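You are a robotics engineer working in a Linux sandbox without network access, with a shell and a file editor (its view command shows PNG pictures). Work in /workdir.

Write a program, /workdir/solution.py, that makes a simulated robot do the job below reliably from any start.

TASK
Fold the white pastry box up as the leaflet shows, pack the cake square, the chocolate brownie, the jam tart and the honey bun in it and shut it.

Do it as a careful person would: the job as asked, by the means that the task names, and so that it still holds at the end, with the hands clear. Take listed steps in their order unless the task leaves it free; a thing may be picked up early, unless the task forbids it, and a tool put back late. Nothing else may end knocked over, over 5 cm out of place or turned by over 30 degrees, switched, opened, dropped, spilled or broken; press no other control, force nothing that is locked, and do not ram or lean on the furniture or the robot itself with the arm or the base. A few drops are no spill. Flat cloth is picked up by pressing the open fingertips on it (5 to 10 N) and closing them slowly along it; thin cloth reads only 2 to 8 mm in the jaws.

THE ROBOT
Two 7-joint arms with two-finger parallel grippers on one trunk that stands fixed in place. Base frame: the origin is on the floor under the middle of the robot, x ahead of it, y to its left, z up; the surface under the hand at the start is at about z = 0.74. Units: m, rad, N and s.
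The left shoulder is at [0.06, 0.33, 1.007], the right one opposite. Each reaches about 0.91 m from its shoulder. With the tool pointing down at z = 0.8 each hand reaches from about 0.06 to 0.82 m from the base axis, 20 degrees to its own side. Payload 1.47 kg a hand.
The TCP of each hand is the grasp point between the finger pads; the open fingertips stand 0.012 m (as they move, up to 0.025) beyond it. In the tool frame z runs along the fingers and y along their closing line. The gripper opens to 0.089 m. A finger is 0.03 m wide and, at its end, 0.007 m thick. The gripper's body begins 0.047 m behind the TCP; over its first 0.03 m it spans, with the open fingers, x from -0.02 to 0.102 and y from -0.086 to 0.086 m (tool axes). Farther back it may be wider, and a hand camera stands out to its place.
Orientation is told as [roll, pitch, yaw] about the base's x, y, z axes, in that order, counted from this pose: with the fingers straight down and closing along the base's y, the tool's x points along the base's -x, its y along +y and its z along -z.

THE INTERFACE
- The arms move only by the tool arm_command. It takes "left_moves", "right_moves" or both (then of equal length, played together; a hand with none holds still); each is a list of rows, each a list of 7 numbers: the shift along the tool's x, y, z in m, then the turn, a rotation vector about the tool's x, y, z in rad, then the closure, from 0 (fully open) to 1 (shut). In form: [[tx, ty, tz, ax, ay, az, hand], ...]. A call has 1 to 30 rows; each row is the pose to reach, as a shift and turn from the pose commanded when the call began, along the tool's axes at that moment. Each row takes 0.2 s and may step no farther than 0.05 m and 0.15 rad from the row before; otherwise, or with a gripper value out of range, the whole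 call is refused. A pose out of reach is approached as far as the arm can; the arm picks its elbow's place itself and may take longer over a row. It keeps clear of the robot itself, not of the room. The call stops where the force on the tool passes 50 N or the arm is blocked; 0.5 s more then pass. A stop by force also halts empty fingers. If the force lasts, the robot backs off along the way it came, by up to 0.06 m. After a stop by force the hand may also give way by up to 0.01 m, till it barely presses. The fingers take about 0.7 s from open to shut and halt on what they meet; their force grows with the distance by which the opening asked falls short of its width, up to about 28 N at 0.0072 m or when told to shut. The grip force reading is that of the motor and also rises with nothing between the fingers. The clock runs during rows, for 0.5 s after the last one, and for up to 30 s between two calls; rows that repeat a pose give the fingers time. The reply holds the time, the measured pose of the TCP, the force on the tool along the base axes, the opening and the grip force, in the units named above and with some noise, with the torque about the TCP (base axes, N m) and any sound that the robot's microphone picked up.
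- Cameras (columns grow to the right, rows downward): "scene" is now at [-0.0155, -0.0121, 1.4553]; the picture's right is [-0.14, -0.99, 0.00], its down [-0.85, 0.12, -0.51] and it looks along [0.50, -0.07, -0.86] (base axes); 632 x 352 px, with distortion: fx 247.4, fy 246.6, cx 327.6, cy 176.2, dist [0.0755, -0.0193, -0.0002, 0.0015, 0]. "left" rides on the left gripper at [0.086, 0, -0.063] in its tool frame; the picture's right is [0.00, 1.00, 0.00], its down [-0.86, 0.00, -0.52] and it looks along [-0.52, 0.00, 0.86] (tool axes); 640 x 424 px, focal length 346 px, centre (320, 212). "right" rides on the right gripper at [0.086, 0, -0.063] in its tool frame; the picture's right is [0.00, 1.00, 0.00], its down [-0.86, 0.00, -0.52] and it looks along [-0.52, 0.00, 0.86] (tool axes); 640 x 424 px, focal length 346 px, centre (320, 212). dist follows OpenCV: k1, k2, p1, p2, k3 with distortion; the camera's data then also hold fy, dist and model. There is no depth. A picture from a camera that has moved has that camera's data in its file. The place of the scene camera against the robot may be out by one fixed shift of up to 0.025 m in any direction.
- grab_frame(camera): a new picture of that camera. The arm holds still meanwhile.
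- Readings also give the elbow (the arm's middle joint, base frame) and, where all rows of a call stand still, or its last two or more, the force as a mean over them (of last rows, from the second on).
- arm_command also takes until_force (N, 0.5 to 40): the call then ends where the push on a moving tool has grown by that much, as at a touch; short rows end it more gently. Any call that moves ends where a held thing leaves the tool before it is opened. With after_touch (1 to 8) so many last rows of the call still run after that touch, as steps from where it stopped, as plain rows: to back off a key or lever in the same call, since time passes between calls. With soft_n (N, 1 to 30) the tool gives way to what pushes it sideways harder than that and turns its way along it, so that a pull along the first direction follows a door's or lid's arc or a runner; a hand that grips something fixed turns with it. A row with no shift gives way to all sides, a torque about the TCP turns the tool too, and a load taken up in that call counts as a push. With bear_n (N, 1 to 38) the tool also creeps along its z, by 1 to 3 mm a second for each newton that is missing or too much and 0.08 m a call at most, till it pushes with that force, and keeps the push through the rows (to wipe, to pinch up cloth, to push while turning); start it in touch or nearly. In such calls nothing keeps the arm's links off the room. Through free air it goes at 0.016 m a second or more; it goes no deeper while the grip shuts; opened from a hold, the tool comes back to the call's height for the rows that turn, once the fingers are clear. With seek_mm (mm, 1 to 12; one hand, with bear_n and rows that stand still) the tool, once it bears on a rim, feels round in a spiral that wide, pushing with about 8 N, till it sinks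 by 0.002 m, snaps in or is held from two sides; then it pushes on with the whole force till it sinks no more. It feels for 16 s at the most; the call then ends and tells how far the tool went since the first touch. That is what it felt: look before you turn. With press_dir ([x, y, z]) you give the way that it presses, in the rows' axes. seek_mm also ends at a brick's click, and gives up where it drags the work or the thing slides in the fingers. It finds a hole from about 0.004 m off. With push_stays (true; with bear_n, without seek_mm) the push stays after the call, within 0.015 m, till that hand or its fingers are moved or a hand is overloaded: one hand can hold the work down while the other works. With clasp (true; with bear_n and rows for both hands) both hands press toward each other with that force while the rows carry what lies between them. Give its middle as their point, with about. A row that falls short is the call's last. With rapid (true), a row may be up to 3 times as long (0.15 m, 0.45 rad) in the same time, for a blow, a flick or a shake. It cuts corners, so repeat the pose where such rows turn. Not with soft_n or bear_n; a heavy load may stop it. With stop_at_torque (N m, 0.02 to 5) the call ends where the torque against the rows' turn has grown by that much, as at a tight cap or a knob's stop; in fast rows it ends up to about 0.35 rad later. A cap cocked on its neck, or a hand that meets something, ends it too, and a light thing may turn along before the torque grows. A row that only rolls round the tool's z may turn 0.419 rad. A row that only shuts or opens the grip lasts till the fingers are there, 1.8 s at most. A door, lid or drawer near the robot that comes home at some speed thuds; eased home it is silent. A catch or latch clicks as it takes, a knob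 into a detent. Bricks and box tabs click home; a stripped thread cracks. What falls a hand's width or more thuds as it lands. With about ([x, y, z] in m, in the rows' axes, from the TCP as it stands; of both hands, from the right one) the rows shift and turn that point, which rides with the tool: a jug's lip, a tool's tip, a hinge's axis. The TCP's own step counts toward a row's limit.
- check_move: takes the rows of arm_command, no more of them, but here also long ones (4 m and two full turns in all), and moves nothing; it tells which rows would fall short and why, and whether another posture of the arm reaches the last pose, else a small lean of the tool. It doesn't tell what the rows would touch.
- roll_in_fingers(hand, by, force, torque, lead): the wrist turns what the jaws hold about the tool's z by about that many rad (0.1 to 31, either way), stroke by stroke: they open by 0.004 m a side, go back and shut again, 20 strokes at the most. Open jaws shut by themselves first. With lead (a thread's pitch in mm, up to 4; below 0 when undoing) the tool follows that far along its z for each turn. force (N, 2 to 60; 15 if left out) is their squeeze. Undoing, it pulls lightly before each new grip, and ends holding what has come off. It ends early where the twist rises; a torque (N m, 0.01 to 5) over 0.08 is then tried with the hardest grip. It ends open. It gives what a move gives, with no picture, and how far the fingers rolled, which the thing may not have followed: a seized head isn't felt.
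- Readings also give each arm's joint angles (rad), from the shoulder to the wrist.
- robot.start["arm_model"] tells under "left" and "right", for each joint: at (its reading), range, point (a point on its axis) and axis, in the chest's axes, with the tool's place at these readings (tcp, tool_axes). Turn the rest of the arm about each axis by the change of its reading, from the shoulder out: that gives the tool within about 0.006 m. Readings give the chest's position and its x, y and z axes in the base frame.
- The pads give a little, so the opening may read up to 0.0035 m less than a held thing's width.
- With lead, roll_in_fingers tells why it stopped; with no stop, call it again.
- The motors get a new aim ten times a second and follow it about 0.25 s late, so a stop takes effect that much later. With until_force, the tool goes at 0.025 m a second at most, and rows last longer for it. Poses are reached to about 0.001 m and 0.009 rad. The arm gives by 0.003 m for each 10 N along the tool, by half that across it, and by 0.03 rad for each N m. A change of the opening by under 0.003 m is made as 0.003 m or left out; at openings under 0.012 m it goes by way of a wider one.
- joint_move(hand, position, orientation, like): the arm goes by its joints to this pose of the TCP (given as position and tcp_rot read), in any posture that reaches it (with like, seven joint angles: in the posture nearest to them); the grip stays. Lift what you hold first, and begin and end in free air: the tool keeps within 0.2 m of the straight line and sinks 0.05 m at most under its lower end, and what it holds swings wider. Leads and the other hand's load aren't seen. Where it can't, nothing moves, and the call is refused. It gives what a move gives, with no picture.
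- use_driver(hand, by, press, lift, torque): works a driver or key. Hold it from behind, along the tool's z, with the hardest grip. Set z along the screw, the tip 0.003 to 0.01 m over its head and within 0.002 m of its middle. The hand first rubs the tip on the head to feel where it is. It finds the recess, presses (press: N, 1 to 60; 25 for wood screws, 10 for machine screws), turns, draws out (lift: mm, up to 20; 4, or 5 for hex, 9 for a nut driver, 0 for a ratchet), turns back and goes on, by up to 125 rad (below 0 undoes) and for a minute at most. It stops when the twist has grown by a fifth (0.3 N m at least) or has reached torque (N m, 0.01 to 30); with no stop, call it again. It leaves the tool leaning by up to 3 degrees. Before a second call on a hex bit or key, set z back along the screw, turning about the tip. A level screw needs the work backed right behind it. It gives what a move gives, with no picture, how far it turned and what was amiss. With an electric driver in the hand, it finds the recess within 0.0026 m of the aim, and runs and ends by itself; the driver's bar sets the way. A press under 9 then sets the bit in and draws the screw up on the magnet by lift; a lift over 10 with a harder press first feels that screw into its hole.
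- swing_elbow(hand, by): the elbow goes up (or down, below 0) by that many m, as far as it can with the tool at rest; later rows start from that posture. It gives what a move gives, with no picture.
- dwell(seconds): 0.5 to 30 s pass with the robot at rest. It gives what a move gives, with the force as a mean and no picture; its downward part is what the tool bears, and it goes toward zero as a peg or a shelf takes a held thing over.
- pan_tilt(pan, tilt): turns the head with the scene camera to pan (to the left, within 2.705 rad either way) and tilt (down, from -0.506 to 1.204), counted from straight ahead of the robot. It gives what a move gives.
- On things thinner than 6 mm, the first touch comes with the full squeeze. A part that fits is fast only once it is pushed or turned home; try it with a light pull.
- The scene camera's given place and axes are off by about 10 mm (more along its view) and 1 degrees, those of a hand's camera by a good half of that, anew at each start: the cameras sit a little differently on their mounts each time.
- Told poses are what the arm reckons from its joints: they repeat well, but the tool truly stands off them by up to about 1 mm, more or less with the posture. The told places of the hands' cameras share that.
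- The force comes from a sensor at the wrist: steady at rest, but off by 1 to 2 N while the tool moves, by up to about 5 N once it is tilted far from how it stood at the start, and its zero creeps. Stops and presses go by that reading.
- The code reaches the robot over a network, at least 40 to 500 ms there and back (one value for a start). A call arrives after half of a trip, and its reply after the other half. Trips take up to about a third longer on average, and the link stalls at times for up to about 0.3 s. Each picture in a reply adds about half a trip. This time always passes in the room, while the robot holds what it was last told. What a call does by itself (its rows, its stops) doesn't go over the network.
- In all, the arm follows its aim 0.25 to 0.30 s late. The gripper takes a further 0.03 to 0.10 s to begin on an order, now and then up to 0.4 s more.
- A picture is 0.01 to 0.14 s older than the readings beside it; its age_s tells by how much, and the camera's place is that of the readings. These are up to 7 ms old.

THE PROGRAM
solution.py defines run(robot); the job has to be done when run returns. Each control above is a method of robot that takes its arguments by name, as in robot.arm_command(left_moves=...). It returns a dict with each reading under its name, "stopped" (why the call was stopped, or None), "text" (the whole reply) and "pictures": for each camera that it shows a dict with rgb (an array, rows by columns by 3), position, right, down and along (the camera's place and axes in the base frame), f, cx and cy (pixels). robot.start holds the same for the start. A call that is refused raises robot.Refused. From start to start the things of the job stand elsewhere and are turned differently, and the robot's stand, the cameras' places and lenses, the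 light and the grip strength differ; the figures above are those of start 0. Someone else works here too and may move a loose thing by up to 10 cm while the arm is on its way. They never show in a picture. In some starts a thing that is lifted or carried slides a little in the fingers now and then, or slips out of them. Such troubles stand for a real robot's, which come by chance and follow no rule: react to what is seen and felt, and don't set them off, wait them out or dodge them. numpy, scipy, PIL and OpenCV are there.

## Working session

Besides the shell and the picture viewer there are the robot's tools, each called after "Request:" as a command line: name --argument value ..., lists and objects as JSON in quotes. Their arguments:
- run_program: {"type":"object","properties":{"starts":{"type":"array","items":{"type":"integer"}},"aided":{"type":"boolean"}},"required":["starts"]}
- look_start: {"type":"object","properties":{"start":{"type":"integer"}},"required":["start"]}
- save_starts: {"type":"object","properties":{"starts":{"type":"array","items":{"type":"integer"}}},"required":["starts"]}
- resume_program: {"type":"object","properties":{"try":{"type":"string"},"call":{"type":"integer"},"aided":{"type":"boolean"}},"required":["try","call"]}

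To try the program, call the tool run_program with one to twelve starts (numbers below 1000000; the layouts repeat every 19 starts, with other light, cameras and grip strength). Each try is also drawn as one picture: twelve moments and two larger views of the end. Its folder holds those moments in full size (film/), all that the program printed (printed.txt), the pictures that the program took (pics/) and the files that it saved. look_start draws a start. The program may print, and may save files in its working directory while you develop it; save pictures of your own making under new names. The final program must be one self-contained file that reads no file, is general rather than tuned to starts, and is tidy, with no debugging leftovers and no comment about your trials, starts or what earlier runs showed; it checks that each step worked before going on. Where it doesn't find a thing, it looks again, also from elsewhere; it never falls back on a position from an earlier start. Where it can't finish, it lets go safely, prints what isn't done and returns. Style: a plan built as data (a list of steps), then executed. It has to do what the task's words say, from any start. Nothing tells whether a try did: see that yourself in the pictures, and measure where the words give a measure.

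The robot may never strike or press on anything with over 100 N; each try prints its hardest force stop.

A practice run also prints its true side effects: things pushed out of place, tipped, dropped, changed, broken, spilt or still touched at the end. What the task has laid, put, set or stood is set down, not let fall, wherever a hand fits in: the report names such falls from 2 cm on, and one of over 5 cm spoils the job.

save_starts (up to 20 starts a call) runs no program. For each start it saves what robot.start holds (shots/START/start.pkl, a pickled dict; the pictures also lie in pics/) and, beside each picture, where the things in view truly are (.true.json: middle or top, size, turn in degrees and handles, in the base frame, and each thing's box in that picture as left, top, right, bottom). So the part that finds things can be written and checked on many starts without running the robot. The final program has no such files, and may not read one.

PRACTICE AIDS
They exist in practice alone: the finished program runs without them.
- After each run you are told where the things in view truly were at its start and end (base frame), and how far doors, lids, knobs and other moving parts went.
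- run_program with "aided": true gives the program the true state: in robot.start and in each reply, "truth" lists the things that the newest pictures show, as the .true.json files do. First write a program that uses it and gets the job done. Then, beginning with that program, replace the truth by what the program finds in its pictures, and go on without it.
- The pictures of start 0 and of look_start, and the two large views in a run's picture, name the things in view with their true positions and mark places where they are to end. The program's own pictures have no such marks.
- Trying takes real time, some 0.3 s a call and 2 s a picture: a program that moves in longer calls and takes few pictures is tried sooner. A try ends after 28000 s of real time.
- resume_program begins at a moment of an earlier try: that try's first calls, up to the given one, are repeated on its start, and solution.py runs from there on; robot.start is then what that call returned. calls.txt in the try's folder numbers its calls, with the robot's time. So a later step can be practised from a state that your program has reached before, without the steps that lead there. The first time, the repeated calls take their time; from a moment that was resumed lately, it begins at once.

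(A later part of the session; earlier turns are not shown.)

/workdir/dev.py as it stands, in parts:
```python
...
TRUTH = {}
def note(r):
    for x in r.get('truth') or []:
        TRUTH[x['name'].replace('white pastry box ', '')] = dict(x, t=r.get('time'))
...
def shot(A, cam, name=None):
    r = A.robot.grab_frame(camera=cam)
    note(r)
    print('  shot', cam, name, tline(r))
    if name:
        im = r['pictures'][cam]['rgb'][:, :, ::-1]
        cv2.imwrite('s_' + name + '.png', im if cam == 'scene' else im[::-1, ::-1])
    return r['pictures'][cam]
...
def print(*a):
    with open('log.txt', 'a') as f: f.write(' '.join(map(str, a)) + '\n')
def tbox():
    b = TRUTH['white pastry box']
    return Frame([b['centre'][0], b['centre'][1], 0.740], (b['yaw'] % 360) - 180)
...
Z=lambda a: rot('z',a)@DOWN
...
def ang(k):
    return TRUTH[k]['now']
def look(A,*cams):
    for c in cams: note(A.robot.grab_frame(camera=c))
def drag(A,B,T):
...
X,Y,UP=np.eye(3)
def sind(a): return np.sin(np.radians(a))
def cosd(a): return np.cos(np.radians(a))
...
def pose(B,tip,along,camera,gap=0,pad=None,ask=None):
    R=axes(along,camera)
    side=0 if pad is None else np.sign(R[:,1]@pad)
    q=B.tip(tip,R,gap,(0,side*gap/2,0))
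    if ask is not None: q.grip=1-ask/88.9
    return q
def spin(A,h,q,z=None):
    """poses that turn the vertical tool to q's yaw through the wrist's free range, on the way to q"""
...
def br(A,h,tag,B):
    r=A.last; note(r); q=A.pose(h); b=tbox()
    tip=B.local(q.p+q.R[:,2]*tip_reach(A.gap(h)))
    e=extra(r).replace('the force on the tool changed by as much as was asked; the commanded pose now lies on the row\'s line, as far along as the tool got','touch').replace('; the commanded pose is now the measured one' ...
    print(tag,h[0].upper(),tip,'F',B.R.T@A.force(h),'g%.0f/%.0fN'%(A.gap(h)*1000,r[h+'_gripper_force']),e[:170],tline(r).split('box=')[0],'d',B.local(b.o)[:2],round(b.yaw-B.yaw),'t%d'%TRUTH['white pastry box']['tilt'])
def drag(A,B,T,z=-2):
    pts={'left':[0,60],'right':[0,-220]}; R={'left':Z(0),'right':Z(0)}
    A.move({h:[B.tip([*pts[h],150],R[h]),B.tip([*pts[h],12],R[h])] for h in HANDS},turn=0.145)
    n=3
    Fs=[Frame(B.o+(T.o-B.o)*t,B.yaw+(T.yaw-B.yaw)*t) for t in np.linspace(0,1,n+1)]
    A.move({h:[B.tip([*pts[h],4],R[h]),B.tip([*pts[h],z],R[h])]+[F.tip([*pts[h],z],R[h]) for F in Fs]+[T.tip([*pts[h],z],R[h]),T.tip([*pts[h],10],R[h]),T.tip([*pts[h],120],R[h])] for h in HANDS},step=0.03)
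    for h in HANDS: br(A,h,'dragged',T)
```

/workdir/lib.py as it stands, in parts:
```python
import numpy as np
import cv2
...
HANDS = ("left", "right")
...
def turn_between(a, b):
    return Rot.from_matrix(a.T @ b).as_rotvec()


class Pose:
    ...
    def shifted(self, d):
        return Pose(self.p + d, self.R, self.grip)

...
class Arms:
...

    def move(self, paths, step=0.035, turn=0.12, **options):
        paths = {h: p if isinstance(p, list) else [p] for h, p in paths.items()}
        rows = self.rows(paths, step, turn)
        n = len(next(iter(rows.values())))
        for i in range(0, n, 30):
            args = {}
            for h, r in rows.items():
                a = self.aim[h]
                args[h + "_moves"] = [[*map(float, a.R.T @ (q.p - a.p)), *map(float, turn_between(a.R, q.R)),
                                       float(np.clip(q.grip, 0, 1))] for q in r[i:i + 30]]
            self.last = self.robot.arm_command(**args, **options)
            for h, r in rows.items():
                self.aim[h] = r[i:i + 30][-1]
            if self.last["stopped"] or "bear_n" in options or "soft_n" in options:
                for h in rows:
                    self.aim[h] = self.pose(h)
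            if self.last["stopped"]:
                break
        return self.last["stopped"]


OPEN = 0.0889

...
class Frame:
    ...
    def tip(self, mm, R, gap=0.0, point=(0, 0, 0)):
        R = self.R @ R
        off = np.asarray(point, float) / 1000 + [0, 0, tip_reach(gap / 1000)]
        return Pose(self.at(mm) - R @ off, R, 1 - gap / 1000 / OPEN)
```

Request:
run_program --starts '[17]' --aided true

```text
start 17: the program ran to its end; ended at 60 s after 29 calls; force stops 0; side effects: bake box right side is still touched; picture: runs/021_start17/film.png
truly, at the start (base frame, m): white pastry box middle [0.383, -0.165, 0.741], turned -176.0 degrees; cake square middle [0.535, 0.1, 0.752], turned 143.0 degrees; white pastry box inside top [0.383, -0.167, 0.743], turned -176.0 degrees; chocolate brownie middle [0.423, 0.258, 0.751], turned 101.0 degrees; jam tart middle [0.279, 0.058, 0.75], turned 169.0 degrees; honey bun middle [0.369, 0.143, 0.752], turned 29.0 degrees; box leaflet middle [0.647, -0.187, 0.873], turned -85.0 degrees; white pastry box back wall middle [0.39, -0.276, 0.741], turned to -0.0 degrees (shut 90.0, open 0.0); white pastry box left back ear middle [0.496, -0.269, 0.741], turned to 0.0 degrees (shut 90.0, open 0.0); white pastry box left side middle [0.489, -0.158, 0.741], turned to 0.0 degrees (shut 90.0, open 0.0); white pastry box right back ear middle [0.285, -0.282, 0.741], turned to 0.0 degrees (shut 90.0, open 0.0); white pastry box lid middle [0.397, -0.382, 0.741], turned to 0.0 degrees (shut 90.0, open 0.0); white pastry box left lid wing middle [0.493, -0.379, 0.741], turned to 0.0 degrees (shut 90.0, open 0.0); white pastry box right side middle [0.277, -0.172, 0.741], turned to 0.0 degrees (shut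 90.0, open 0.0); white pastry box front wall middle [0.376, -0.054, 0.741], turned to -0.0 degrees (shut 90.0, open 0.0); white pastry box left front ear middle [0.482, -0.046, 0.741], turned to -0.0 degrees (shut 90.0, open 0.0)
truly, at the end (base frame, m): white pastry box middle [0.328, -0.175, 0.743], turned -180.0 degrees; white pastry box inside top [0.328, -0.176, 0.745], turned -180.0 degrees; jam tart middle [0.279, 0.058, 0.75], turned 169.0 degrees; honey bun middle [0.369, 0.143, 0.752], turned 29.0 degrees; white pastry box right side middle [0.257, -0.175, 0.767], turned to 113.5 degrees (shut 90.0, open 0.0); white pastry box right front ear middle [0.256, -0.062, 0.767], turned to -0.0 degrees (shut 90.0, open 0.0); white pastry box right back ear middle [0.257, -0.286, 0.767], turned to -0.2 degrees (shut 90.0, open 0.0); white pastry box front wall middle [0.327, -0.063, 0.743], turned to 0.3 degrees (shut 90.0, open 0.0); white pastry box back wall middle [0.328, -0.286, 0.743], turned to 0.0 degrees (shut 90.0, open 0.0); white pastry box wall top middle [0.327, -0.035, 0.743], turned to -0.0 degrees (shut 90.0, open 0.0); white pastry box left side middle [0.434, -0.174, 0.742], turned to 1.2 degrees (shut 90.0, open 0.0); white pastry box inner wall middle [0.327, -0.008, 0.744], turned to 0.0 degrees (shut 90.0, open 0.0); white pastry box left front ear middle [0.433, -0.062, 0.742], turned to 0.1 degrees (shut 90.0, open 0.0); white pastry box left back ear middle [0.434, -0.285, 0.742], turned to 0.1 degrees (shut 90.0, open 0.0); white pastry box right lid wing middle [0.233, -0.395, 0.745], turned to 0.2 degrees (shut 90.0, open 0.0); white pastry box lid middle [0.329, -0.392, 0.743], turned to -0.0 degrees (shut 90.0, open 0.0)
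truly, parts that move: white pastry box back wall turns from 90 (shut) to 0 (open) degrees: -0 at the start, -0.1 to 0.7 on the way, 0 at the end; white pastry box left back ear turns from 90 (shut) to 0 (open) degrees: 0 at the start, 0 to 0.1 on the way, 0.1 at the end; white pastry box left side turns from 90 (shut) to 0 (open) degrees: 0 at the start, 0 to 4.4 on the way, 1.2 at the end; white pastry box right back ear turns from 90 (shut) to 0 (open) degrees: 0 at the start, -0.2 to 0 on the way, -0.2 at the end; white pastry box lid turns from 90 (shut) to 0 (open) degrees: 0 at the start, 0 to 0 on the way, -0 at the end; white pastry box left lid wing turns from 90 (shut) to 0 (open) degrees: 0 at the start, 0 to 0.3 on the way, 0.3 at the end; white pastry box right side turns from 90 (shut) to 0 (open) degrees: 0 at the start, 0 to 125.4 on the way, 113.5 at the end; white pastry box front wall turns from 90 (shut) to 0 (open) degrees: -0 at the start, -0 to 0.6 on the way, 0.3 at the end
```

```bash
cd /workdir && cat runs/021*/log.txt; CROP=200,60,320 ./mont 21 4 0.6
```

```text
dragged L [ -0.9  60.6 120.1] F [ 0.1 -0.5  0.5] g0/17N    d [15. -1.] 0 t0
dragged R [  -0.8 -219.7  120.1] F [0.2 0.  0.1] g0/19N    d [15. -1.] 0 t0
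  shot scene None  box=[0.329, -0.171, 0.742] 180.0 tilt 0
over L [-109.4    0.2    0.9] F [0.1 0.2 0.6] g60/0N    d [0. 0.] 0 t0
[1.88, 0.553, -0.55, 2.086, 0.049, 0.527, 2.936]
nip L [-103.7   -0.9   -4.3] F [-0.9  4.2 13.1] g48/9N  Rs=1  d [ 0. -1.] 0 t0
stroke L [-97.6  -1.1  21.7] F [ 0.3 -0.2  4. ] g41/4N  Rs=61  d [ 1. -1.] 0 t0
  shot left 1 Rs=61 box=[0.33, -0.172, 0.741] 180.0 tilt 0
  shot scene 2 Rs=61 box=[0.33, -0.172, 0.741] 180.0 tilt 0
back L [-106.5    0.    -4.3] F [0.5 0.5 1.7] g55/1N  Rs=30  d [ 1. -1.] 0 t0
close L [-104.3    0.6   -3. ] F [-30.6   8.    0.5] g43/23N  Rs=30  d [-4. -1.] -1 t0
  shot left 3 Rs=30 box=[0.326, -0.173, 0.741] 179.0 tilt 0
0 L [-78.7  -2.9  11.4] F [ 1.6  0.5 10.8] g3/21N  Rs=89  d [ 3. -3.] 0 t0
open L [-81.6   0.4   5.1] F [0.1 1.1 3.3] g20/0N  Rs=46  d [14. -2.] -1 t0
-15 L [-79.1  -2.   10.8] F [ 1.5 -0.6  7.9] g3/21N  Rs=104  d [ 0. -3.] 0 t0
open L [-82.4   0.1   4.6] F [0.  0.3 0.2] g20/0N  Rs=60  d [10. -3.] 0 t1
-25 L [-81.    0.6   6.7] F [-0.3  0.   1.7] g3/21N  Ls=1 Rs=114  d [-1. -3.] 0 t1
open L [-81.7   0.3   5.1] F [-0.2  0.4  0.1] g20/0N  Ls=1 Rs=70  d [10. -3.] 0 t0
-35 L [-81.5  -0.    8.8] F [-0.2 -0.5  2.8] g3/20N  Ls=2 Rs=122  d [-2. -3.] 0 t1
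open L [-81.7  -0.3   7.3] F [0.5 0.8 0.9] g20/1N  Ls=1 Rs=80  d [10. -3.] 0 t0
-45 L [-78.2  -3.9  18. ] F [-3.3  1.6 16.8] g3/21N  Ls=4 Rs=125 fw=1 bw=1  d [ 0. -6.] 0 t4
open L [-81.6  -0.3   9.7] F [0.2 0.4 2.3] g20/1N  Ls=1 Rs=90  d [ 8. -3.] 0 t0
  shot left 4 Ls=1 Rs=114 box=[0.328, -0.175, 0.743] -180.0 tilt 1
```

View /workdir/v/a.png

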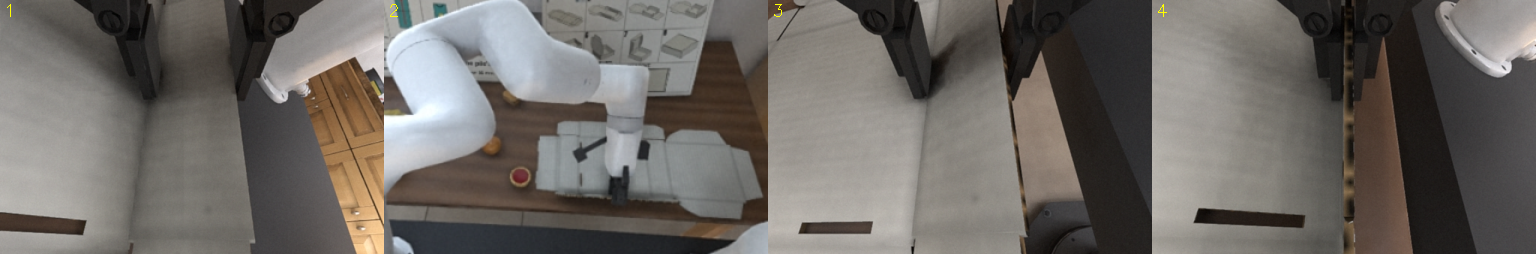

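```bash
cd /workdir
sed -n 7,14p runs/021*/calls.txt
cat > e7.py <<'E'
def run(robot):
    A=Arms(robot); note(robot.start); h='left'; look(A,h); B=tbox()
    o=-X; cam=Y
    def P(l,g,z,ask=None,d=80): return pose(B,o*d+[0,0,z+max(0,-6*sind(l))],-UP*cosd(l)-o*sind(l),cam,g,-o,ask)
    br(A,h,'start',B)
    for l,w in ((0,5),(0,10),(0,30),(-10,10),(-20,10)):
        A.move({h:[P(l+20,3,7,0)]*3+[P(l,3,7,0)]}); robot.dwell(seconds=w); A.move({h:[P(l,3,7,0)]}); br(A,h,(l,w),B)
        A.move({h:[P(l+20,3,7,0),P(l+20,3,7,30),P(l+20,3,7,30),P(l+20,3,7,30)]}); br(A,h,'open',B)
        A.last=robot.dwell(seconds=10); br(A,h,'10s later',B)
E
./mk e7.py
```

```text
7 19.1 s arm_command
8 22.5 s arm_command
9 22.7 s grab_frame
10 23.1 s grab_frame
11 25.9 s arm_command
12 27.9 s arm_command
13 28.2 s grab_frame
14 29.9 s arm_command
```

Request:
resume_program --try "021_start17" --call 15 --aided true

```text
start 17: the program ran to its end; ended at 182 s after 26 calls; force stops 0; side effects: bake box right side is still touched; picture: runs/022_start17/film.png
truly, at the start (base frame, m): white pastry box middle [0.383, -0.165, 0.741], turned -176.0 degrees; cake square middle [0.535, 0.1, 0.752], turned 143.0 degrees; white pastry box inside top [0.383, -0.167, 0.743], turned -176.0 degrees; chocolate brownie middle [0.423, 0.258, 0.751], turned 101.0 degrees; jam tart middle [0.279, 0.058, 0.75], turned 169.0 degrees; honey bun middle [0.369, 0.143, 0.752], turned 29.0 degrees; box leaflet middle [0.647, -0.187, 0.873], turned -85.0 degrees; white pastry box back wall middle [0.39, -0.276, 0.741], turned to -0.0 degrees (shut 90.0, open 0.0); white pastry box left back ear middle [0.496, -0.269, 0.741], turned to 0.0 degrees (shut 90.0, open 0.0); white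 pastry box left side middle [0.489, -0.158, 0.741], turned to 0.0 degrees (shut 90.0, open 0.0); white pastry box right back ear middle [0.285, -0.282, 0.741], turned to 0.0 degrees (shut 90.0, open 0.0); white pastry box lid middle [0.397, -0.382, 0.741], turned to 0.0 degrees (shut 90.0, open 0.0); white pastry box left lid wing middle [0.493, -0.379, 0.741], turned to 0.0 degrees (shut 90.0, open 0.0); white pastry box right side middle [0.277, -0.172, 0.741], turned to 0.0 degrees (shut 90.0, open 0.0); white pastry box front wall middle [0.376, -0.054, 0.741], turned to -0.0 degrees (shut 90.0, open 0.0); white pastry box left front ear middle [0.482, -0.046, 0.741], turned to -0.0 degrees (shut 90.0, open 0.0)
truly, at the end (base frame, m): white pastry box middle [0.351, -0.175, 0.742], turned 179.0 degrees; white pastry box inside top [0.351, -0.177, 0.743], turned 179.0 degrees; chocolate brownie middle [0.423, 0.258, 0.751], turned 101.0 degrees; jam tart middle [0.279, 0.058, 0.75], turned 169.0 degrees; white pastry box right side middle [0.259, -0.173, 0.764], turned to 65.2 degrees (shut 90.0, open 0.0); white pastry box right back ear middle [0.256, -0.284, 0.764], turned to 0.0 degrees (shut 90.0, open 0.0); white pastry box right front ear middle [0.262, -0.061, 0.764], turned to 0.0 degrees (shut 90.0, open 0.0); white pastry box front wall middle [0.353, -0.064, 0.742], turned to 0.0 degrees (shut 90.0, open 0.0); white pastry box back wall middle [0.348, -0.287, 0.742], turned to -0.0 degrees (shut 90.0, open 0.0); white pastry box left side middle [0.457, -0.178, 0.742], turned to 0.7 degrees (shut 90.0, open 0.0); white pastry box right lid wing middle [0.249, -0.394, 0.742], turned to 0.2 degrees (shut 90.0, open 0.0); white pastry box left back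 ear middle [0.454, -0.289, 0.742], turned to 0.1 degrees (shut 90.0, open 0.0); white pastry box lid middle [0.345, -0.393, 0.741], turned to 0.0 degrees (shut 90.0, open 0.0); white pastry box lid flap middle [0.343, -0.494, 0.742], turned to 0.4 degrees (shut 90.0, open 0.0); white pastry box left lid wing middle [0.441, -0.398, 0.742], turned to 0.4 degrees (shut 90.0, open 0.0); box leaflet middle [0.647, -0.187, 0.873], turned -85.0 degrees
truly, parts that move: white pastry box back wall turns from 90 (shut) to 0 (open) degrees: -0 at the start, -0 to 0.1 on the way, -0 at the end; white pastry box left back ear turns from 90 (shut) to 0 (open) degrees: 0 at the start, 0 to 0.1 on the way, 0.1 at the end; white pastry box left side turns from 90 (shut) to 0 (open) degrees: 0 at the start, 0 to 0.7 on the way, 0.7 at the end; white pastry box right back ear turns from 90 (shut) to 0 (open) degrees: 0 at the start, 0 to 0 on the way, 0 at the end; white pastry box lid turns from 90 (shut) to 0 (open) degrees: 0 at the start, 0 to 0 on the way, 0 at the end; white pastry box left lid wing turns from 90 (shut) to 0 (open) degrees: 0 at the start, 0 to 0.4 on the way, 0.4 at the end; white pastry box right side turns from 90 (shut) to 0 (open) degrees: 0 at the start, 0 to 109 on the way, 65.2 at the end; white pastry box front wall turns from 90 (shut) to 0 (open) degrees: -0 at the start, -0 to -0 on the way, 0 at the end
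```

```bash
cd /workdir && cat runs/022*/log.txt
```

```text
start L [-95.5   0.9   5.2] F [0.1 1.1 3.3] g20/0N  Rs=46  d [0. 0.] 0 t0
(0, 5) L [-79.7  -1.9  10.3] F [ 1.  -0.1  6.4] g3/21N  Rs=89  d [ 2.1 -3. ] 0 t0
open L [-82.1  -0.6   6. ] F [0.7 0.2 1.9] g30/0N  Rs=51  d [ 6.  -1.9] 0 t0
10s later L [-82.1  -0.6   6. ] F [0.6 0.4 1.8] g30/0N  Rs=51  d [ 6.  -1.9] 0 t0
(0, 10) L [-81.3  -1.8   8.7] F [1.  0.6 4. ] g3/21N  Rs=89  d [ 0.1 -3. ] 0 t0
open L [-82.1  -0.7   5.9] F [0.2 0.1 2.3] g30/0N  Rs=52  d [ 4.  -1.9] 0 t0
10s later L [-82.2  -0.7   6. ] F [0.2 0.3 2.3] g30/0N  Rs=52  d [ 4.  -1.9] 0 t0
(0, 30) L [-81.8  -1.    7.8] F [0.6 0.7 4.9] g3/20N  Rs=90  d [ 0.1 -3. ] 0 t0
open L [-81.7  -0.5   6. ] F [ 0.6 -0.5  1.4] g30/0N  Rs=52  d [ 3.  -1.9] 0 t0
10s later L [-81.6  -0.5   6.1] F [0.6 0.  1.4] g30/0N  Rs=52  d [ 3.  -1.9] 0 t0
(-10, 10) L [-82.   -0.8   7.6] F [-0.1  0.4  0.7] g3/21N  Rs=100  d [-1. -2.] 0 t0
open L [-82.1  -0.5   5.2] F [0.2 0.5 0.1] g30/0N  Rs=58  d [ 4.  -1.9] 0 t0
10s later L [-82.1  -0.5   5.3] F [0.2 0.5 0.1] g30/1N  Rs=58  d [ 4.  -1.9] 0 t0
(-20, 10) L [-81.4  -0.5   9. ] F [-0.1  0.7  0.7] g3/20N  Ls=1 Rs=109  d [-2. -1.] 0 t1
open L [-81.5  -0.6   6.2] F [-0.1  0.7  0.4] g30/0N  Ls=1 Rs=65  d [ 7.  -0.9] 0 t0
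10s later L [-81.5  -0.6   6.2] F [-0.   0.6  0.4] g30/0N  Ls=1 Rs=65  d [ 7.  -0.9] 0 t0
```

```bash
cd /workdir
cat > e7.py <<'E'
def run(robot):
    A=Arms(robot); note(robot.start); h='left'; look(A,h); B=tbox()
    o=-X; cam=Y
    def P(l,g,r,ask=None): 
        d=UP*cosd(l)+o*sind(l)
        return pose(B,o*81.5+UP*1.5+d*r,-d,cam,g,None,ask)
    br(A,h,'start',B)
    for l,w in ((-30,1),(-36,1),(-36,20),(-42,1),(-50,1)):
        A.move({h:[P(20,30,20)]+[P(20,3,20,0)]*3+[P(l,3,20,0)]}); robot.dwell(seconds=w); A.move({h:[P(l,3,20,0)]}); br(A,h,(l,w),B); print('   M',B.R.T@np.array(A.last['left_moment'])*100)
        A.move({h:[P(13,3,20,0),P(13,40,20),P(13,40,20),P(13,40,20)]}); br(A,h,'open',B)
E
./mk e7.py
```

```text
(no output)
```

Request:
resume_program --try "021_start17" --call 15 --aided true

```text
start 17: the program ran to its end; ended at 107 s after 21 calls; force stops 0; side effects: none; picture: runs/023_start17/film.png
truly, at the start (base frame, m): white pastry box middle [0.383, -0.165, 0.741], turned -176.0 degrees; cake square middle [0.535, 0.1, 0.752], turned 143.0 degrees; white pastry box inside top [0.383, -0.167, 0.743], turned -176.0 degrees; chocolate brownie middle [0.423, 0.258, 0.751], turned 101.0 degrees; jam tart middle [0.279, 0.058, 0.75], turned 169.0 degrees; honey bun middle [0.369, 0.143, 0.752], turned 29.0 degrees; box leaflet middle [0.647, -0.187, 0.873], turned -85.0 degrees; white pastry box back wall middle [0.39, -0.276, 0.741], turned to -0.0 degrees (shut 90.0, open 0.0); white pastry box left back ear middle [0.496, -0.269, 0.741], turned to 0.0 degrees (shut 90.0, open 0.0); white pastry box left side middle [0.489, -0.158, 0.741], turned to 0.0 degrees (shut 90.0, open 0.0); white pastry box right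 back ear middle [0.285, -0.282, 0.741], turned to 0.0 degrees (shut 90.0, open 0.0); white pastry box lid middle [0.397, -0.382, 0.741], turned to 0.0 degrees (shut 90.0, open 0.0); white pastry box left lid wing middle [0.493, -0.379, 0.741], turned to 0.0 degrees (shut 90.0, open 0.0); white pastry box right side middle [0.277, -0.172, 0.741], turned to 0.0 degrees (shut 90.0, open 0.0); white pastry box front wall middle [0.376, -0.054, 0.741], turned to -0.0 degrees (shut 90.0, open 0.0); white pastry box left front ear middle [0.482, -0.046, 0.741], turned to -0.0 degrees (shut 90.0, open 0.0)
truly, at the end (base frame, m): white pastry box middle [0.344, -0.177, 0.742], turned 179.0 degrees; white pastry box inside top [0.344, -0.179, 0.743], turned 179.0 degrees; chocolate brownie middle [0.423, 0.258, 0.751], turned 101.0 degrees; white pastry box right side middle [0.258, -0.176, 0.766], turned to 79.9 degrees (shut 90.0, open 0.0); white pastry box right front ear middle [0.259, -0.064, 0.766], turned to -1.0 degrees (shut 90.0, open 0.0); white pastry box right back ear middle [0.256, -0.287, 0.766], turned to -0.9 degrees (shut 90.0, open 0.0); white pastry box front wall middle [0.345, -0.066, 0.742], turned to 0.0 degrees (shut 90.0, open 0.0); white pastry box back wall middle [0.343, -0.288, 0.741], turned to -0.0 degrees (shut 90.0, open 0.0); white pastry box inner wall middle [0.346, -0.01, 0.742], turned to 0.0 degrees (shut 90.0, open 0.0); white pastry box left side middle [0.45, -0.178, 0.742], turned to 0.3 degrees (shut 90.0, open 0.0); white pastry box right lid wing middle [0.245, -0.396, 0.742], turned to 0.2 degrees (shut 90.0, open 0.0); white pastry box left front ear middle [0.451, -0.066, 0.742], turned to 0.0 degrees (shut 90.0, open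 0.0); white pastry box left back ear middle [0.449, -0.289, 0.742], turned to 0.1 degrees (shut 90.0, open 0.0); white pastry box lid middle [0.342, -0.394, 0.741], turned to -0.0 degrees (shut 90.0, open 0.0); white pastry box left lid wing middle [0.438, -0.399, 0.742], turned to 0.3 degrees (shut 90.0, open 0.0); white pastry box lid flap middle [0.34, -0.496, 0.742], turned to 0.4 degrees (shut 90.0, open 0.0)
truly, parts that move: white pastry box back wall turns from 90 (shut) to 0 (open) degrees: -0 at the start, -0 to -0 on the way, -0 at the end; white pastry box left back ear turns from 90 (shut) to 0 (open) degrees: 0 at the start, 0 to 0.1 on the way, 0.1 at the end; white pastry box left side turns from 90 (shut) to 0 (open) degrees: 0 at the start, 0 to 0.3 on the way, 0.3 at the end; white pastry box right back ear turns from 90 (shut) to 0 (open) degrees: 0 at the start, -6.6 to 0 on the way, -0.9 at the end; white pastry box lid turns from 90 (shut) to 0 (open) degrees: 0 at the start, 0 to 0 on the way, -0 at the end; white pastry box left lid wing turns from 90 (shut) to 0 (open) degrees: 0 at the start, 0 to 0.3 on the way, 0.3 at the end; white pastry box right side turns from 90 (shut) to 0 (open) degrees: 0 at the start, 0 to 139 on the way, 79.9 at the end; white pastry box front wall turns from 90 (shut) to 0 (open) degrees: -0 at the start, -0 to -0 on the way, 0 at the end
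```

```bash
cd /workdir && cat runs/023*/log.txt
```

```text
start L [-95.5   0.9   5.2] F [0.1 1.1 3.3] g20/0N  Rs=46  d [0. 0.] 0 t0
(-30, 1) L [-68.1  -2.9  26.2] F [ 3.2 -1.1 10.8] g3/22N  Rs=119  d [ 0.1 -4. ] 0 t0
   M [ 25.   -2.6 -12. ]
open L [-86.7  -0.3  20.1] F [0.1 0.2 0.4] g40/0N  Rs=66  d [ 2.1 -3. ] 0 t0
(-36, 1) L [-69.7  -0.9  17.3] F [ 0.2 -0.1  2.9] g3/21N  Rs=126  d [ 0.1 -4. ] 0 t0
   M [ -6.8 -12.1  -1. ]
open L [-86.1  -0.5  19.7] F [-0.2  0.1  0.4] g40/0N  Rs=73  d [ 1.1 -4. ] 1 t0
(-36, 20) L [-69.9  -0.5  17.1] F [1.1 0.7 2.5] g3/20N  Rs=126  d [ 0.1 -5. ] 0 t0
   M [-20.9  -7.4   9. ]
open L [-86.8  -0.6  19.2] F [-0.1 -0.1  0.1] g40/0N  Rs=74  d [ 0.1 -5. ] 0 t0
(-42, 1) L [-68.4  -0.5  15.6] F [0.7 0.2 1. ] g3/21N  Rs=132  d [ 1.1 -5. ] 0 t0
   M [-9.9 -6.2  0. ]
open L [-86.   -0.8  20.1] F [-0.3 -0.3  0.6] g40/0N  Rs=77  d [-0.9 -4. ] 0 t0
(-50, 1) L [-66.4  -0.8  13.7] F [ 1.5 -0.6  3.3] g3/21N  Rs=139 Rfe=-6 Rbe=-7  d [ 1.1 -5. ] 0 t0
   M [ -6.6 -21.1  -3. ]
open L [-86.3  -0.6  19.8] F [ 0.  -0.1  0.3] g40/0N  Rs=80 Rfe=-1 Rbe=-1  d [ 0.1 -3. ] 0 t0
```

```bash
cd /workdir
python3 - <<'E'
s=open('/workdir/lib.py').read()
a=s.index("    def move(self"); b=s.index("OPEN = 0.0889")
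s=s[:a]+'''    def move(self, paths, step=0.035, turn=0.12, carrying=False, **options):
        paths = {h: p if isinstance(p, list) else [p] for h, p in paths.items()}
        rows = self.rows(paths, step, turn)
        n, i = len(next(iter(rows.values()))), 0
        while i < n:
            args = {}
            for h, r in rows.items():
                a = self.aim[h]
                args[h + "_moves"] = [[*map(float, a.R.T @ (q.p - a.p)), *map(float, turn_between(a.R, q.R)),
                                       float(np.clip(q.grip, 0, 1))] for q in r[i:i + 30]]
            self.last = self.robot.arm_command(**args, **options)
            stopped = self.last["stopped"]
            for h, r in rows.items():
                self.aim[h] = r[i:i + 30][-1]
            if stopped or "bear_n" in options or "soft_n" in options or "out of reach" in self.last["text"]:
                for h in rows:
                    self.aim[h] = self.pose(h)
            if stopped and not carrying and "held thing left" in self.last["text"]:
                row = i + int(re.search(r"stopped in row (\\d+)", self.last["text"]).group(1)) - 1
                return self.move({h: r[row:] for h, r in rows.items()}, step, turn, **options)
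            if stopped:
                return stopped
            i += 30


'''+s[b:]
s=s.replace("import numpy as np","import re\nimport numpy as np",1)
open('/workdir/lib.py','w').write(s)
E
cat > f1.py <<'E'
class Count:
    def __init__(s,r): s.r=r; s.n=0; s.start=r.start
    def __getattr__(s,k):
        f=getattr(s.r,k)
        if not callable(f) or k=='Refused': return f
        def g(**a):
            s.n+=1; return f(**a)
        return g
class Flap:
    def __init__(s,hinge,out,L,cam): s.c=np.array(hinge,float); s.o=out; s.L=L; s.cam=cam
    def pose(s,B,a,z,lean,gap,pad,ask=None):
        return pose(B,s.c+s.o*a+UP*z,-UP*cosd(lean)-s.o*sind(lean),s.cam,gap,s.o*pad,ask)
    def inner(s,B,D,press,lean,gap,ask=None):
        return s.pose(B,-D,3-press+max(0,-5*sind(lean)),lean,gap,-1,ask)
NEAR=Flap([-81.5,0,0],-X,49.5,Y); FAR=Flap([81.5,0,0],X,49.5,Y)
def goto(A,T,**kw):
    A.move({h:spin(A,h,q) for h,q in T.items()},turn=0.145,step=0.045,**kw)
def rise(A,h,dz=0.1): A.move({h:A.aim[h].shifted([0,0,dz])})
def park(h,B): return B.tip([0,280,230],Z(270)) if h=='left' else B.tip([90,-300,230],Z(-90))
def st_drag(A):
    B=tbox(); T=np.array([0.205+0.131-0.02,B.o[1]-0.005,0.74])
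    drag(A,B,Frame(B.o+(T-B.o)*1.22,-0.2*B.yaw))
def st_lever(A):
    look(A,'scene'); B=tbox()
    hold=lambda z: pose(B,[113,0,z],-UP*cosd(25)+Y*sind(25)-X*0.15,Y,0)
    def K(b,inter,lean=12,gap=80,h=8):
        r=212.5-inter; z=-UP*cosd(lean)+X*sind(lean)
        return pose(B,np.array([81.5-r*cosd(b),0,r*sind(b)])+z*h,z,Y,gap,-X)
    goto(A,{'left':K(0,-6).shifted([0,0,0.1]),'right':hold(110)})
    A.move({'left':[K(0,-6).shifted([0,0,0.02]),K(0,-6),K(0,-6)],'right':[hold(20),hold(8),hold(2)]})
    for h in HANDS: br(A,h,'placed',B)
    A.move({'left':[K(0,0),K(0,4),K(0,5)]}); br(A,'left','push',B)
    A.move({'left':[K(8,6),K(16,7,gap=70),K(25,9,gap=60)]}); br(A,'left','25',B); br(A,'right','25',B)
    A.move({'left':[K(35,10,gap=50),K(45,12,gap=40),K(62,14,gap=30)]}); br(A,'left','62',B); shot(A,'scene','lever')
    A.move({'left':[K(45,12,gap=40),K(30,9,gap=50),K(15,4,gap=70),K(8,-8,gap=80)]}); br(A,'left','down',B)
    A.move({'right':[hold(10),hold(30),hold(60),hold(120)]},step=0.015); br(A,'right','off',B)
    A.move({'right':park('right',B)})
def stroke(A,h,F,B):
    P=lambda l,g,press,ask=None: F.inner(B,1.5,press,l,g,ask)
    goto(A,{h:P(15,62,-50)})
    A.move({h:[P(15,62,-15),P(15,62,-5),P(15,62,1),P(15,62,7),P(15,62,7),P(15,F.L,7,F.L-4),P(15,F.L,7,F.L-4),
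        P(0,F.L-1,7,F.L-6),P(-20,F.L-2,6,F.L-10),P(-45,F.L-2,5,F.L-10)]}); br(A,h,'stroke',B)
    A.move({h:[P(-25,F.L,3,F.L-8),P(-10,F.L,2,F.L+3),P(0,70,0),P(0,80,-50)]}); br(A,h,'back',B)
def curl(A,h,F,B,phi0,top,D,r=None,press=5,log=False):
    L=F.L; h0=L*sind(phi0)-1; path=[]
    def edge(phi,depth,inter):
        v=np.array([L*cosd(phi)+1.5*sind(phi)+D,L*sind(phi)-1.5*cosd(phi)-1.5]); d=np.hypot(*v)
        return np.degrees(np.arcsin(depth/d)-np.arctan2(v[1],v[0])),np.sqrt(d*d-depth**2)-inter
    def face(phi,r):
        v=np.array([r*cosd(phi)+1.5*sind(phi)+D,r*sind(phi)-1.5*cosd(phi)-1.5])
        return -np.degrees(np.arctan2(v[1],v[0])),np.hypot(*v)
    if phi0<70:
        for phi in np.linspace(phi0,80,5): path.append(edge(phi,h0,3))
    else: path.append((-12,min(88,D+20)))
    r=r or min(42,D*0.55)
    for phi in np.linspace(115,top,4): path.append(face(phi,r))
    print('   curl',np.round(path).tolist())
    P=lambda l,g,press: F.inner(B,D,press,l,g)
    l0=path[0][0]
    goto(A,{h:P(l0,88.9,-70)})
    A.move({h:[P(l0,88.9,-15),P(l0,88.9,-4),P(l0,88.9,1),P(l0,88.9,press)]})
    if log:
        for l,g in path: A.move({h:[P(l,g,press)]*2}); br(A,h,(round(l),round(g)),B)
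    else:
        A.move({h:[P(l,g,press) for l,g in path for _ in range(2)]+[P(*path[-1],press)]*3}); br(A,h,'top',B)
    back=path[:-5:-1]+[(-20,min(88,D+10)),(-12,min(88.9,D+35))]
    A.move({h:[P(l,g,press-2) for l,g in back]+[P(*back[-1],press-2),P(*back[-1],-5),P(-5,back[-1][1],-70)]}); br(A,h,'rest',B)
def st_near(A):
    look(A,'left'); stroke(A,'left',NEAR,tbox())
def st_curl1(A):
    look(A,'left'); curl(A,'left',NEAR,tbox(),ang('right side'),140,40,log=True)
def st_curl2(A):
    look(A,'left'); curl(A,'left',NEAR,tbox(),ang('right side'),155,72,log=True)
def st_far(A):
    B=tbox(); A.move({'left':park('left',B)}); goto(A,{'right':FAR.inner(B,40,-90,0,88.9)})
    look(A,'right'); curl(A,'right',FAR,tbox(),ang('left side'),155,42)
    shot(A,'scene','sides')
STAGES=[st_drag,st_lever,st_near,st_curl1,st_curl2,st_far]
E
cat > main.py <<'E'
def run(robot):
    robot=Count(robot); A=Arms(robot); note(robot.start)
    if 'white pastry box' not in TRUTH: look(A,'scene','left','right')
    names=[s.__name__[3:] for s in STAGES]
    for s in STAGES[names.index(FROM):names.index(TO)+1]:
        print('==',s.__name__,'after call',robot.n); s(A)
    print('== end',robot.n)
E
cat > mk <<'E'
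#!/bin/bash
# mk FROM TO files...
cd /workdir; f=$1; t=$2; shift 2; (cat lib.py dev.py "$@"; echo "FROM,TO='$f','$t'"; cat main.py) > solution.py; python3 -m py_compile solution.py
E
./mk drag far f1.py
```

```text
(no output)
```

Request:
run_program --starts '[17]' --aided true

```text
start 17: the program ran to its end; ended at 94 s after 53 calls; force stops 0; side effects: none; picture: runs/024_start17/film.png
truly, at the start (base frame, m): white pastry box middle [0.383, -0.165, 0.741], turned -176.0 degrees; cake square middle [0.535, 0.1, 0.752], turned 143.0 degrees; white pastry box inside top [0.383, -0.167, 0.743], turned -176.0 degrees; chocolate brownie middle [0.423, 0.258, 0.751], turned 101.0 degrees; jam tart middle [0.279, 0.058, 0.75], turned 169.0 degrees; honey bun middle [0.369, 0.143, 0.752], turned 29.0 degrees; box leaflet middle [0.647, -0.187, 0.873], turned -85.0 degrees; white pastry box back wall middle [0.39, -0.276, 0.741], turned to -0.0 degrees (shut 90.0, open 0.0); white pastry box left back ear middle [0.496, -0.269, 0.741], turned to 0.0 degrees (shut 90.0, open 0.0); white pastry box left side middle [0.489, -0.158, 0.741], turned to 0.0 degrees (shut 90.0, open 0.0); white pastry box right back ear middle [0.285, -0.282, 0.741], turned to 0.0 degrees (shut 90.0, open 0.0); white pastry box lid middle [0.397, -0.382, 0.741], turned to 0.0 degrees (shut 90.0, open 0.0); white pastry box left lid wing middle [0.493, -0.379, 0.741], turned to 0.0 degrees (shut 90.0, open 0.0); white pastry box right side middle [0.277, -0.172, 0.741], turned to 0.0 degrees (shut 90.0, open 0.0); white pastry box front wall middle [0.376, -0.054, 0.741], turned to -0.0 degrees (shut 90.0, open 0.0); white pastry box left front ear middle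 [0.482, -0.046, 0.741], turned to -0.0 degrees (shut 90.0, open 0.0)
truly, at the end (base frame, m): white pastry box middle [0.327, -0.182, 0.741], turned 179.0 degrees; cake square middle [0.535, 0.1, 0.752], turned 143.0 degrees; white pastry box inside top [0.327, -0.184, 0.743], turned 179.0 degrees; chocolate brownie middle [0.423, 0.258, 0.751], turned 101.0 degrees; jam tart middle [0.279, 0.058, 0.75], turned 169.0 degrees; honey bun middle [0.369, 0.143, 0.752], turned 29.0 degrees; white pastry box left side middle [0.433, -0.184, 0.746], turned to 10.2 degrees (shut 90.0, open 0.0); white pastry box left back ear middle [0.43, -0.294, 0.746], turned to 0.4 degrees (shut 90.0, open 0.0); white pastry box left front ear middle [0.434, -0.071, 0.746], turned to 0.1 degrees (shut 90.0, open 0.0); white pastry box back wall middle [0.325, -0.293, 0.743], turned to 3.0 degrees (shut 90.0, open 0.0); white pastry box front wall middle [0.329, -0.071, 0.742], turned to 0.3 degrees (shut 90.0, open 0.0); white pastry box wall top middle [0.329, -0.043, 0.742], turned to -0.0 degrees (shut 90.0, open 0.0); white pastry box right side middle [0.221, -0.18, 0.742], turned to 0.1 degrees (shut 90.0, open 0.0); white pastry box inner wall middle [0.33, -0.015, 0.742], turned to -0.0 degrees (shut 90.0, open 0.0); white pastry box right back ear middle [0.219, -0.291, 0.742], turned to 0.0 degrees (shut 90.0, open 0.0); white pastry box right front ear middle [0.223, -0.067, 0.742], turned to 0.1 degrees (shut 90.0, open 0.0)
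truly, parts that move: white pastry box back wall turns from 90 (shut) to 0 (open) degrees: -0 at the start, -0 to 20.9 on the way, 3 at the end; white pastry box left back ear turns from 90 (shut) to 0 (open) degrees: 0 at the start, 0 to 0.4 on the way, 0.4 at the end; white pastry box left side turns from 90 (shut) to 0 (open) degrees: 0 at the start, 0 to 50.7 on the way, 10.2 at the end; white pastry box right back ear turns from 90 (shut) to 0 (open) degrees: 0 at the start, 0 to 0.1 on the way, 0 at the end; white pastry box lid turns from 90 (shut) to 0 (open) degrees: 0 at the start, -1.7 to 0 on the way, -1.6 at the end; white pastry box left lid wing turns from 90 (shut) to 0 (open) degrees: 0 at the start, 0 to 1.4 on the way, 1.4 at the end; white pastry box right side turns from 90 (shut) to 0 (open) degrees: 0 at the start, 0 to 10.2 on the way, 0.1 at the end; white pastry box front wall turns from 90 (shut) to 0 (open) degrees: -0 at the start, -0 to 2.2 on the way, 0.3 at the end
```

```bash
cd /workdir && cat runs/024*/log.txt; CROP=200,40,340 ./mont 24 2 0.7
```

```text
== st_drag after call 0
dragged L [ -0.7  60.2 120.2] F [0.2 0.  0.5] g0/17N    d [14.8 -0.7] 0 t0
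dragged R [  -0.7 -219.8  120.5] F [-0.   0.1  0. ] g0/19N    d [14.8 -0.7] 0 t0
== st_lever after call 2
placed L [-97.2   0.5   1.2] F [ 0.1 -0.1  0.1] g80/0N    d [0. 0.] 0 t0
placed R [113.   -0.    8.7] F [-5.4 -3.6 21.7] g0/18N    d [0. 0.] 0 t0
push L [-88.7   0.1   1.1] F [-3.1  0.6  1.1] g81/2N    d [1. 0.] 0 t0
25 L [-77.3  -0.4  85.1] F [-6.7  0.7  1.6] g61/4N  Ls=22 Rs=5 fw=1 bw=6  d [10.   0.2] 0 t23
25 R [116.6   0.1   8.8] F [ 0.1 -2.3 19.1] g0/18N  Ls=22 Rs=5 fw=1 bw=6  d [10.   0.2] 0 t23
62 L [  0.6  -0.7 171.5] F [-3.9 -0.1  2.2] g31/2N  Ls=51 Rs=10 fw=1 bw=21  d [44.  -0.2] 0 t58
  shot scene lever Ls=51 Rs=10 fw=1 bw=21 box=[0.36, -0.173, 0.817] 179.0 tilt 58
down L [-96.1   0.   31.7] F [ 0.5 -0.2  0.5] g80/0N  Ls=14 Rs=1 fw=2 bw=5  d [ 7.  -0.9] 1 t14
off R [112.4   0.  120.3] F [ 0.3 -0.5 -0.3] g0/20N  Ls=18 Rs=1 fw=1 bw=3  d [ 2.1 -4. ] 2 t0
== st_near after call 13
stroke L [-110.2    0.1    7.8] F [0.1 0.4 0.7] g62/0N left hand out of reach, approached as far as the arm can: row 2 (row 2: the arm would meet the robot's body; short by 0.008 m and 0.0 rad) Ls=18 Rs=1 fw=1 bw=3  d [0. 0.] 0 t0
back L [-120.7    0.5   53.2] F [ 0.1 -0.   0.3] g80/0N  Ls=18 Rs=0 fw=1 bw=3  d [10.  -2.2] -1 t0
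== st_curl1 after call 17
   curl [[1.0, 87.0], [-10.0, 85.0], [-21.0, 81.0], [-32.0, 74.0], [-44.0, 66.0], [-31.0, 37.0], [-31.0, 34.0], [-31.0, 31.0], [-30.0, 28.0]]
(1, 87) L [-85.8  -1.1   2.6] F [-2.6  3.3 10.4] g88/5N  Ls=18 fw=1 bw=3  d [ 0. -1.] 0 t0
(-10, 85) L [-80.5  -1.2   8.9] F [2.1 0.  5.3] g86/2N  Ls=18 fw=1 bw=3  d [ 0. -1.] 0 t0
(-21, 81) L [-77.7  -0.3  15.9] F [1.3 0.6 3.2] g82/2N  Ls=18 fw=1 bw=3  d [-2. -1.] 0 t0
(-32, 74) L [-73.2  -0.3  20.5] F [-0.5  0.1  1.7] g75/0N  Ls=18 fw=1 bw=3  d [-4.  0.] 0 t0
(-44, 66) L [-64.7   0.   25. ] F [0.2 0.4 3.2] g66/0N  Ls=18 fw=1 bw=3  d [-4.  0.] 0 t0
(-31, 37) L [-56.9  -0.1  10.5] F [0.1 0.3 2.1] g38/0N  Ls=18 fw=1 bw=3  d [ 0. -1.] -1 t0
(-31, 34) L [-55.8   0.1   9.7] F [0.2 0.4 2.5] g34/0N  Ls=18 fw=1 bw=3  d [-1. -1.] -1 t0
(-31, 31) L [-54.9   0.2   8.8] F [-0.2  0.6  2.3] g31/0N  Ls=18 fw=1 bw=3  d [-1. -1.] 0 t0
(-30, 28) L [-54.   -0.    7.7] F [-0.5  0.4  2.4] g28/0N  Ls=18 fw=1 bw=3  d [-1. -1.] 0 t0
rest L [-78.8  -0.1  76. ] F [-0.2  0.   0.3] g75/0N  Ls=18 fw=1 bw=3  d [ 2. -1.] -1 t0
== st_curl2 after call 31
   curl [[1.0, 119.0], [-7.0, 117.0], [-15.0, 112.0], [-23.0, 103.0], [-30.0, 92.0], [-32.0, 67.0], [-32.0, 57.0], [-30.0, 48.0], [-24.0, 40.0]]
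(1, 119) L [-56.7  -2.9   2.3] F [ 4.  14.2 42.9] g90/2N  Ls=18 fw=1 bw=3  d [ 0. -2.] 0 t0
(-7, 117) L [-56.1  -4.2   4.3] F [ 8.7  4.6 23.3] g90/2N  Ls=18 fw=0 bw=3  d [-3.9 -3.1] 0 t0
(-15, 112) L [-61.1  -3.3   8.8] F [ 4.5  0.1 10.2] g89/0N  Ls=18 bw=3  d [-13.   -2.2] 0 t0
(-23, 103) L [-60.1  -1.4  14.2] F [-0.5 -1.   2.7] g89/0N  Ls=18 bw=3  d [-15.   -1.3] 0 t0
(-30, 92) L [-49.7  -0.3  23.1] F [0.3 0.3 1.7] g90/0N  Ls=18 bw=3  d [-9.  -0.2] 0 t0
(-32, 67) L [-38.   -0.2  18.2] F [-0.1  0.7  1.4] g67/0N  Ls=18 bw=3  d [-8.  -0.1] -1 t0
(-32, 57) L [-33.9  -0.   16.1] F [-0.8  0.3  2.3] g58/0N  Ls=18 bw=3  d [-7.  -0.1] -1 t0
(-30, 48) L [-30.5  -1.   12.8] F [-0.4 -0.2  2.3] g48/0N  Ls=18 bw=3  d [-7.  -1.1] -1 t0
(-24, 40) L [-28.3  -0.8   9. ] F [-0.1 -0.6  2.4] g41/0N  Ls=18 bw=3  d [-7.  -1.1] -1 t0
rest L [-53.6   0.1  76.8] F [0.3 0.1 0.3] g89/0N  Ls=18 bw=3  d [-4.  -1.1] -1 t0
== st_far after call 44
   curl [[1.0, 86.0], [-7.0, 84.0], [-15.0, 79.0], [-23.0, 73.0], [-31.0, 66.0], [-31.0, 39.0], [-31.0, 34.0], [-29.0, 28.0], [-24.0, 24.0]]
top R [50.3  0.2  4.8] F [-1.5 -1.1  3.6] g25/0N  Ls=10 bw=3 lid=-2 Lw=1  d [ 1. -1.] 1 t0
rest R [77.2  0.1 76.3] F [-0.   0.2 -0.2] g78/0N  Ls=10 bw=3 Lw=1  d [ 1.1 -2. ] 1 t0
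  shot scene sides Ls=10 bw=3 box=[0.327, -0.182, 0.741] 179.0 tilt 0
== end 53
```

View /workdir/v/a.png

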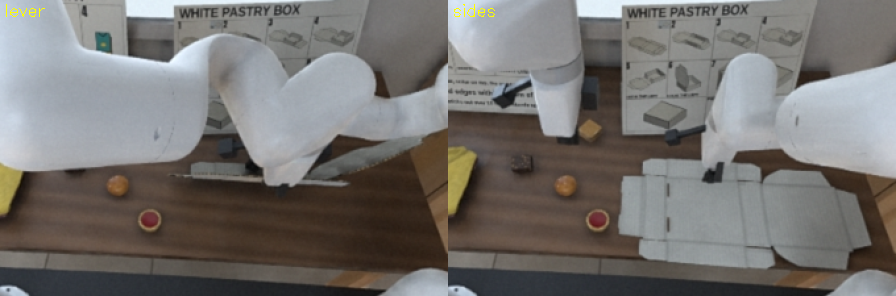

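```bash
cd /workdir
python3 - <<'E'
s=open('/workdir/f1.py').read()
a=s.index("def stroke("); b=s.index("STAGES=")
s=s[:a]+'''def curl(A,h,F,B,phi0,top,press=7,log=False):
    L=F.L; depth=max(7,L*sind(phi0)-1.5); D=min(70,81-L*cosd(phi0)); path=[]
    def reach(phi,r): return np.array([r*cosd(phi)+1.5*sind(phi)+D,r*sind(phi)-1.5*cosd(phi)-1.5])
    def edge(phi,inter):
        v=reach(phi,L); d=np.hypot(*v)
        return np.degrees(np.arcsin(depth/d)-np.arctan2(v[1],v[0])),np.sqrt(d*d-depth**2)-inter
    def face(phi,r):
        v=reach(phi,r); return -np.degrees(np.arctan2(v[1],v[0])),np.hypot(*v)
    phi=phi0; l0=edge(phi0,0)[0]
    while True:
        l,g=edge(phi,4); path.append((l,g))
        if l<-42 or (phi+l>58 and phi>85): break
        phi+=8
    if phi+l>58:
        r=min(42,D*0.58)
        path+=[face(p,r) for p in np.linspace(120,top,4)]
    print('   curl D',round(D),np.round(path).astype(int).tolist())
    P=lambda l,g,press: F.pose(B,-D,3-press,l,g,-1)
    goto(A,{h:P(l0,88.9,-70)})
    A.move({h:[P(l0,88.9,-15),P(l0,88.9,-4),P(l0,88.9,1),P(l0,88.9,press),P(*path[0],press),P(*path[0],press)]})
    if log:
        br(A,h,'nip',B)
        for l,g in path[2::2]+path[-1:]: A.move({h:[P(l,g,press)]*2}); br(A,h,(round(l),round(g)),B)
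    else:
        A.move({h:[P(l,g,press) for l,g in path]+[P(*path[-1],press)]*3}); br(A,h,'top',B)
    back=[(l,min(88.9,g+4)) for l,g in path[:len(path)//3:-1]]+[(-5,88.9)]
    A.move({h:[P(l,g,press-3) for l,g in back]+[P(*back[-1],press-3),P(*back[-1],-5),P(-5,88.9,-70)]}); br(A,h,'rest',B)
def st_near(A):
    look(A,'left'); curl(A,'left',NEAR,tbox(),0,155,log=True)
def st_near2(A):
    look(A,'left'); curl(A,'left',NEAR,tbox(),ang('right side'),155,log=True)
def st_far(A):
    B=tbox(); A.move({'left':park('left',B)}); goto(A,{'right':FAR.inner(B,40,-90,0,88.9)})
    look(A,'right'); curl(A,'right',FAR,tbox(),ang('left side'),155,log=True)
def st_far2(A):
    look(A,'right'); curl(A,'right',FAR,tbox(),ang('left side'),155)
    shot(A,'scene','sides')
STAGES=[st_drag,st_lever,st_near,st_near2,st_far,st_far2]
'''
open('/workdir/f1.py','w').write(s)
E
./mk near far2 f1.py
```

```text
(no output)
```

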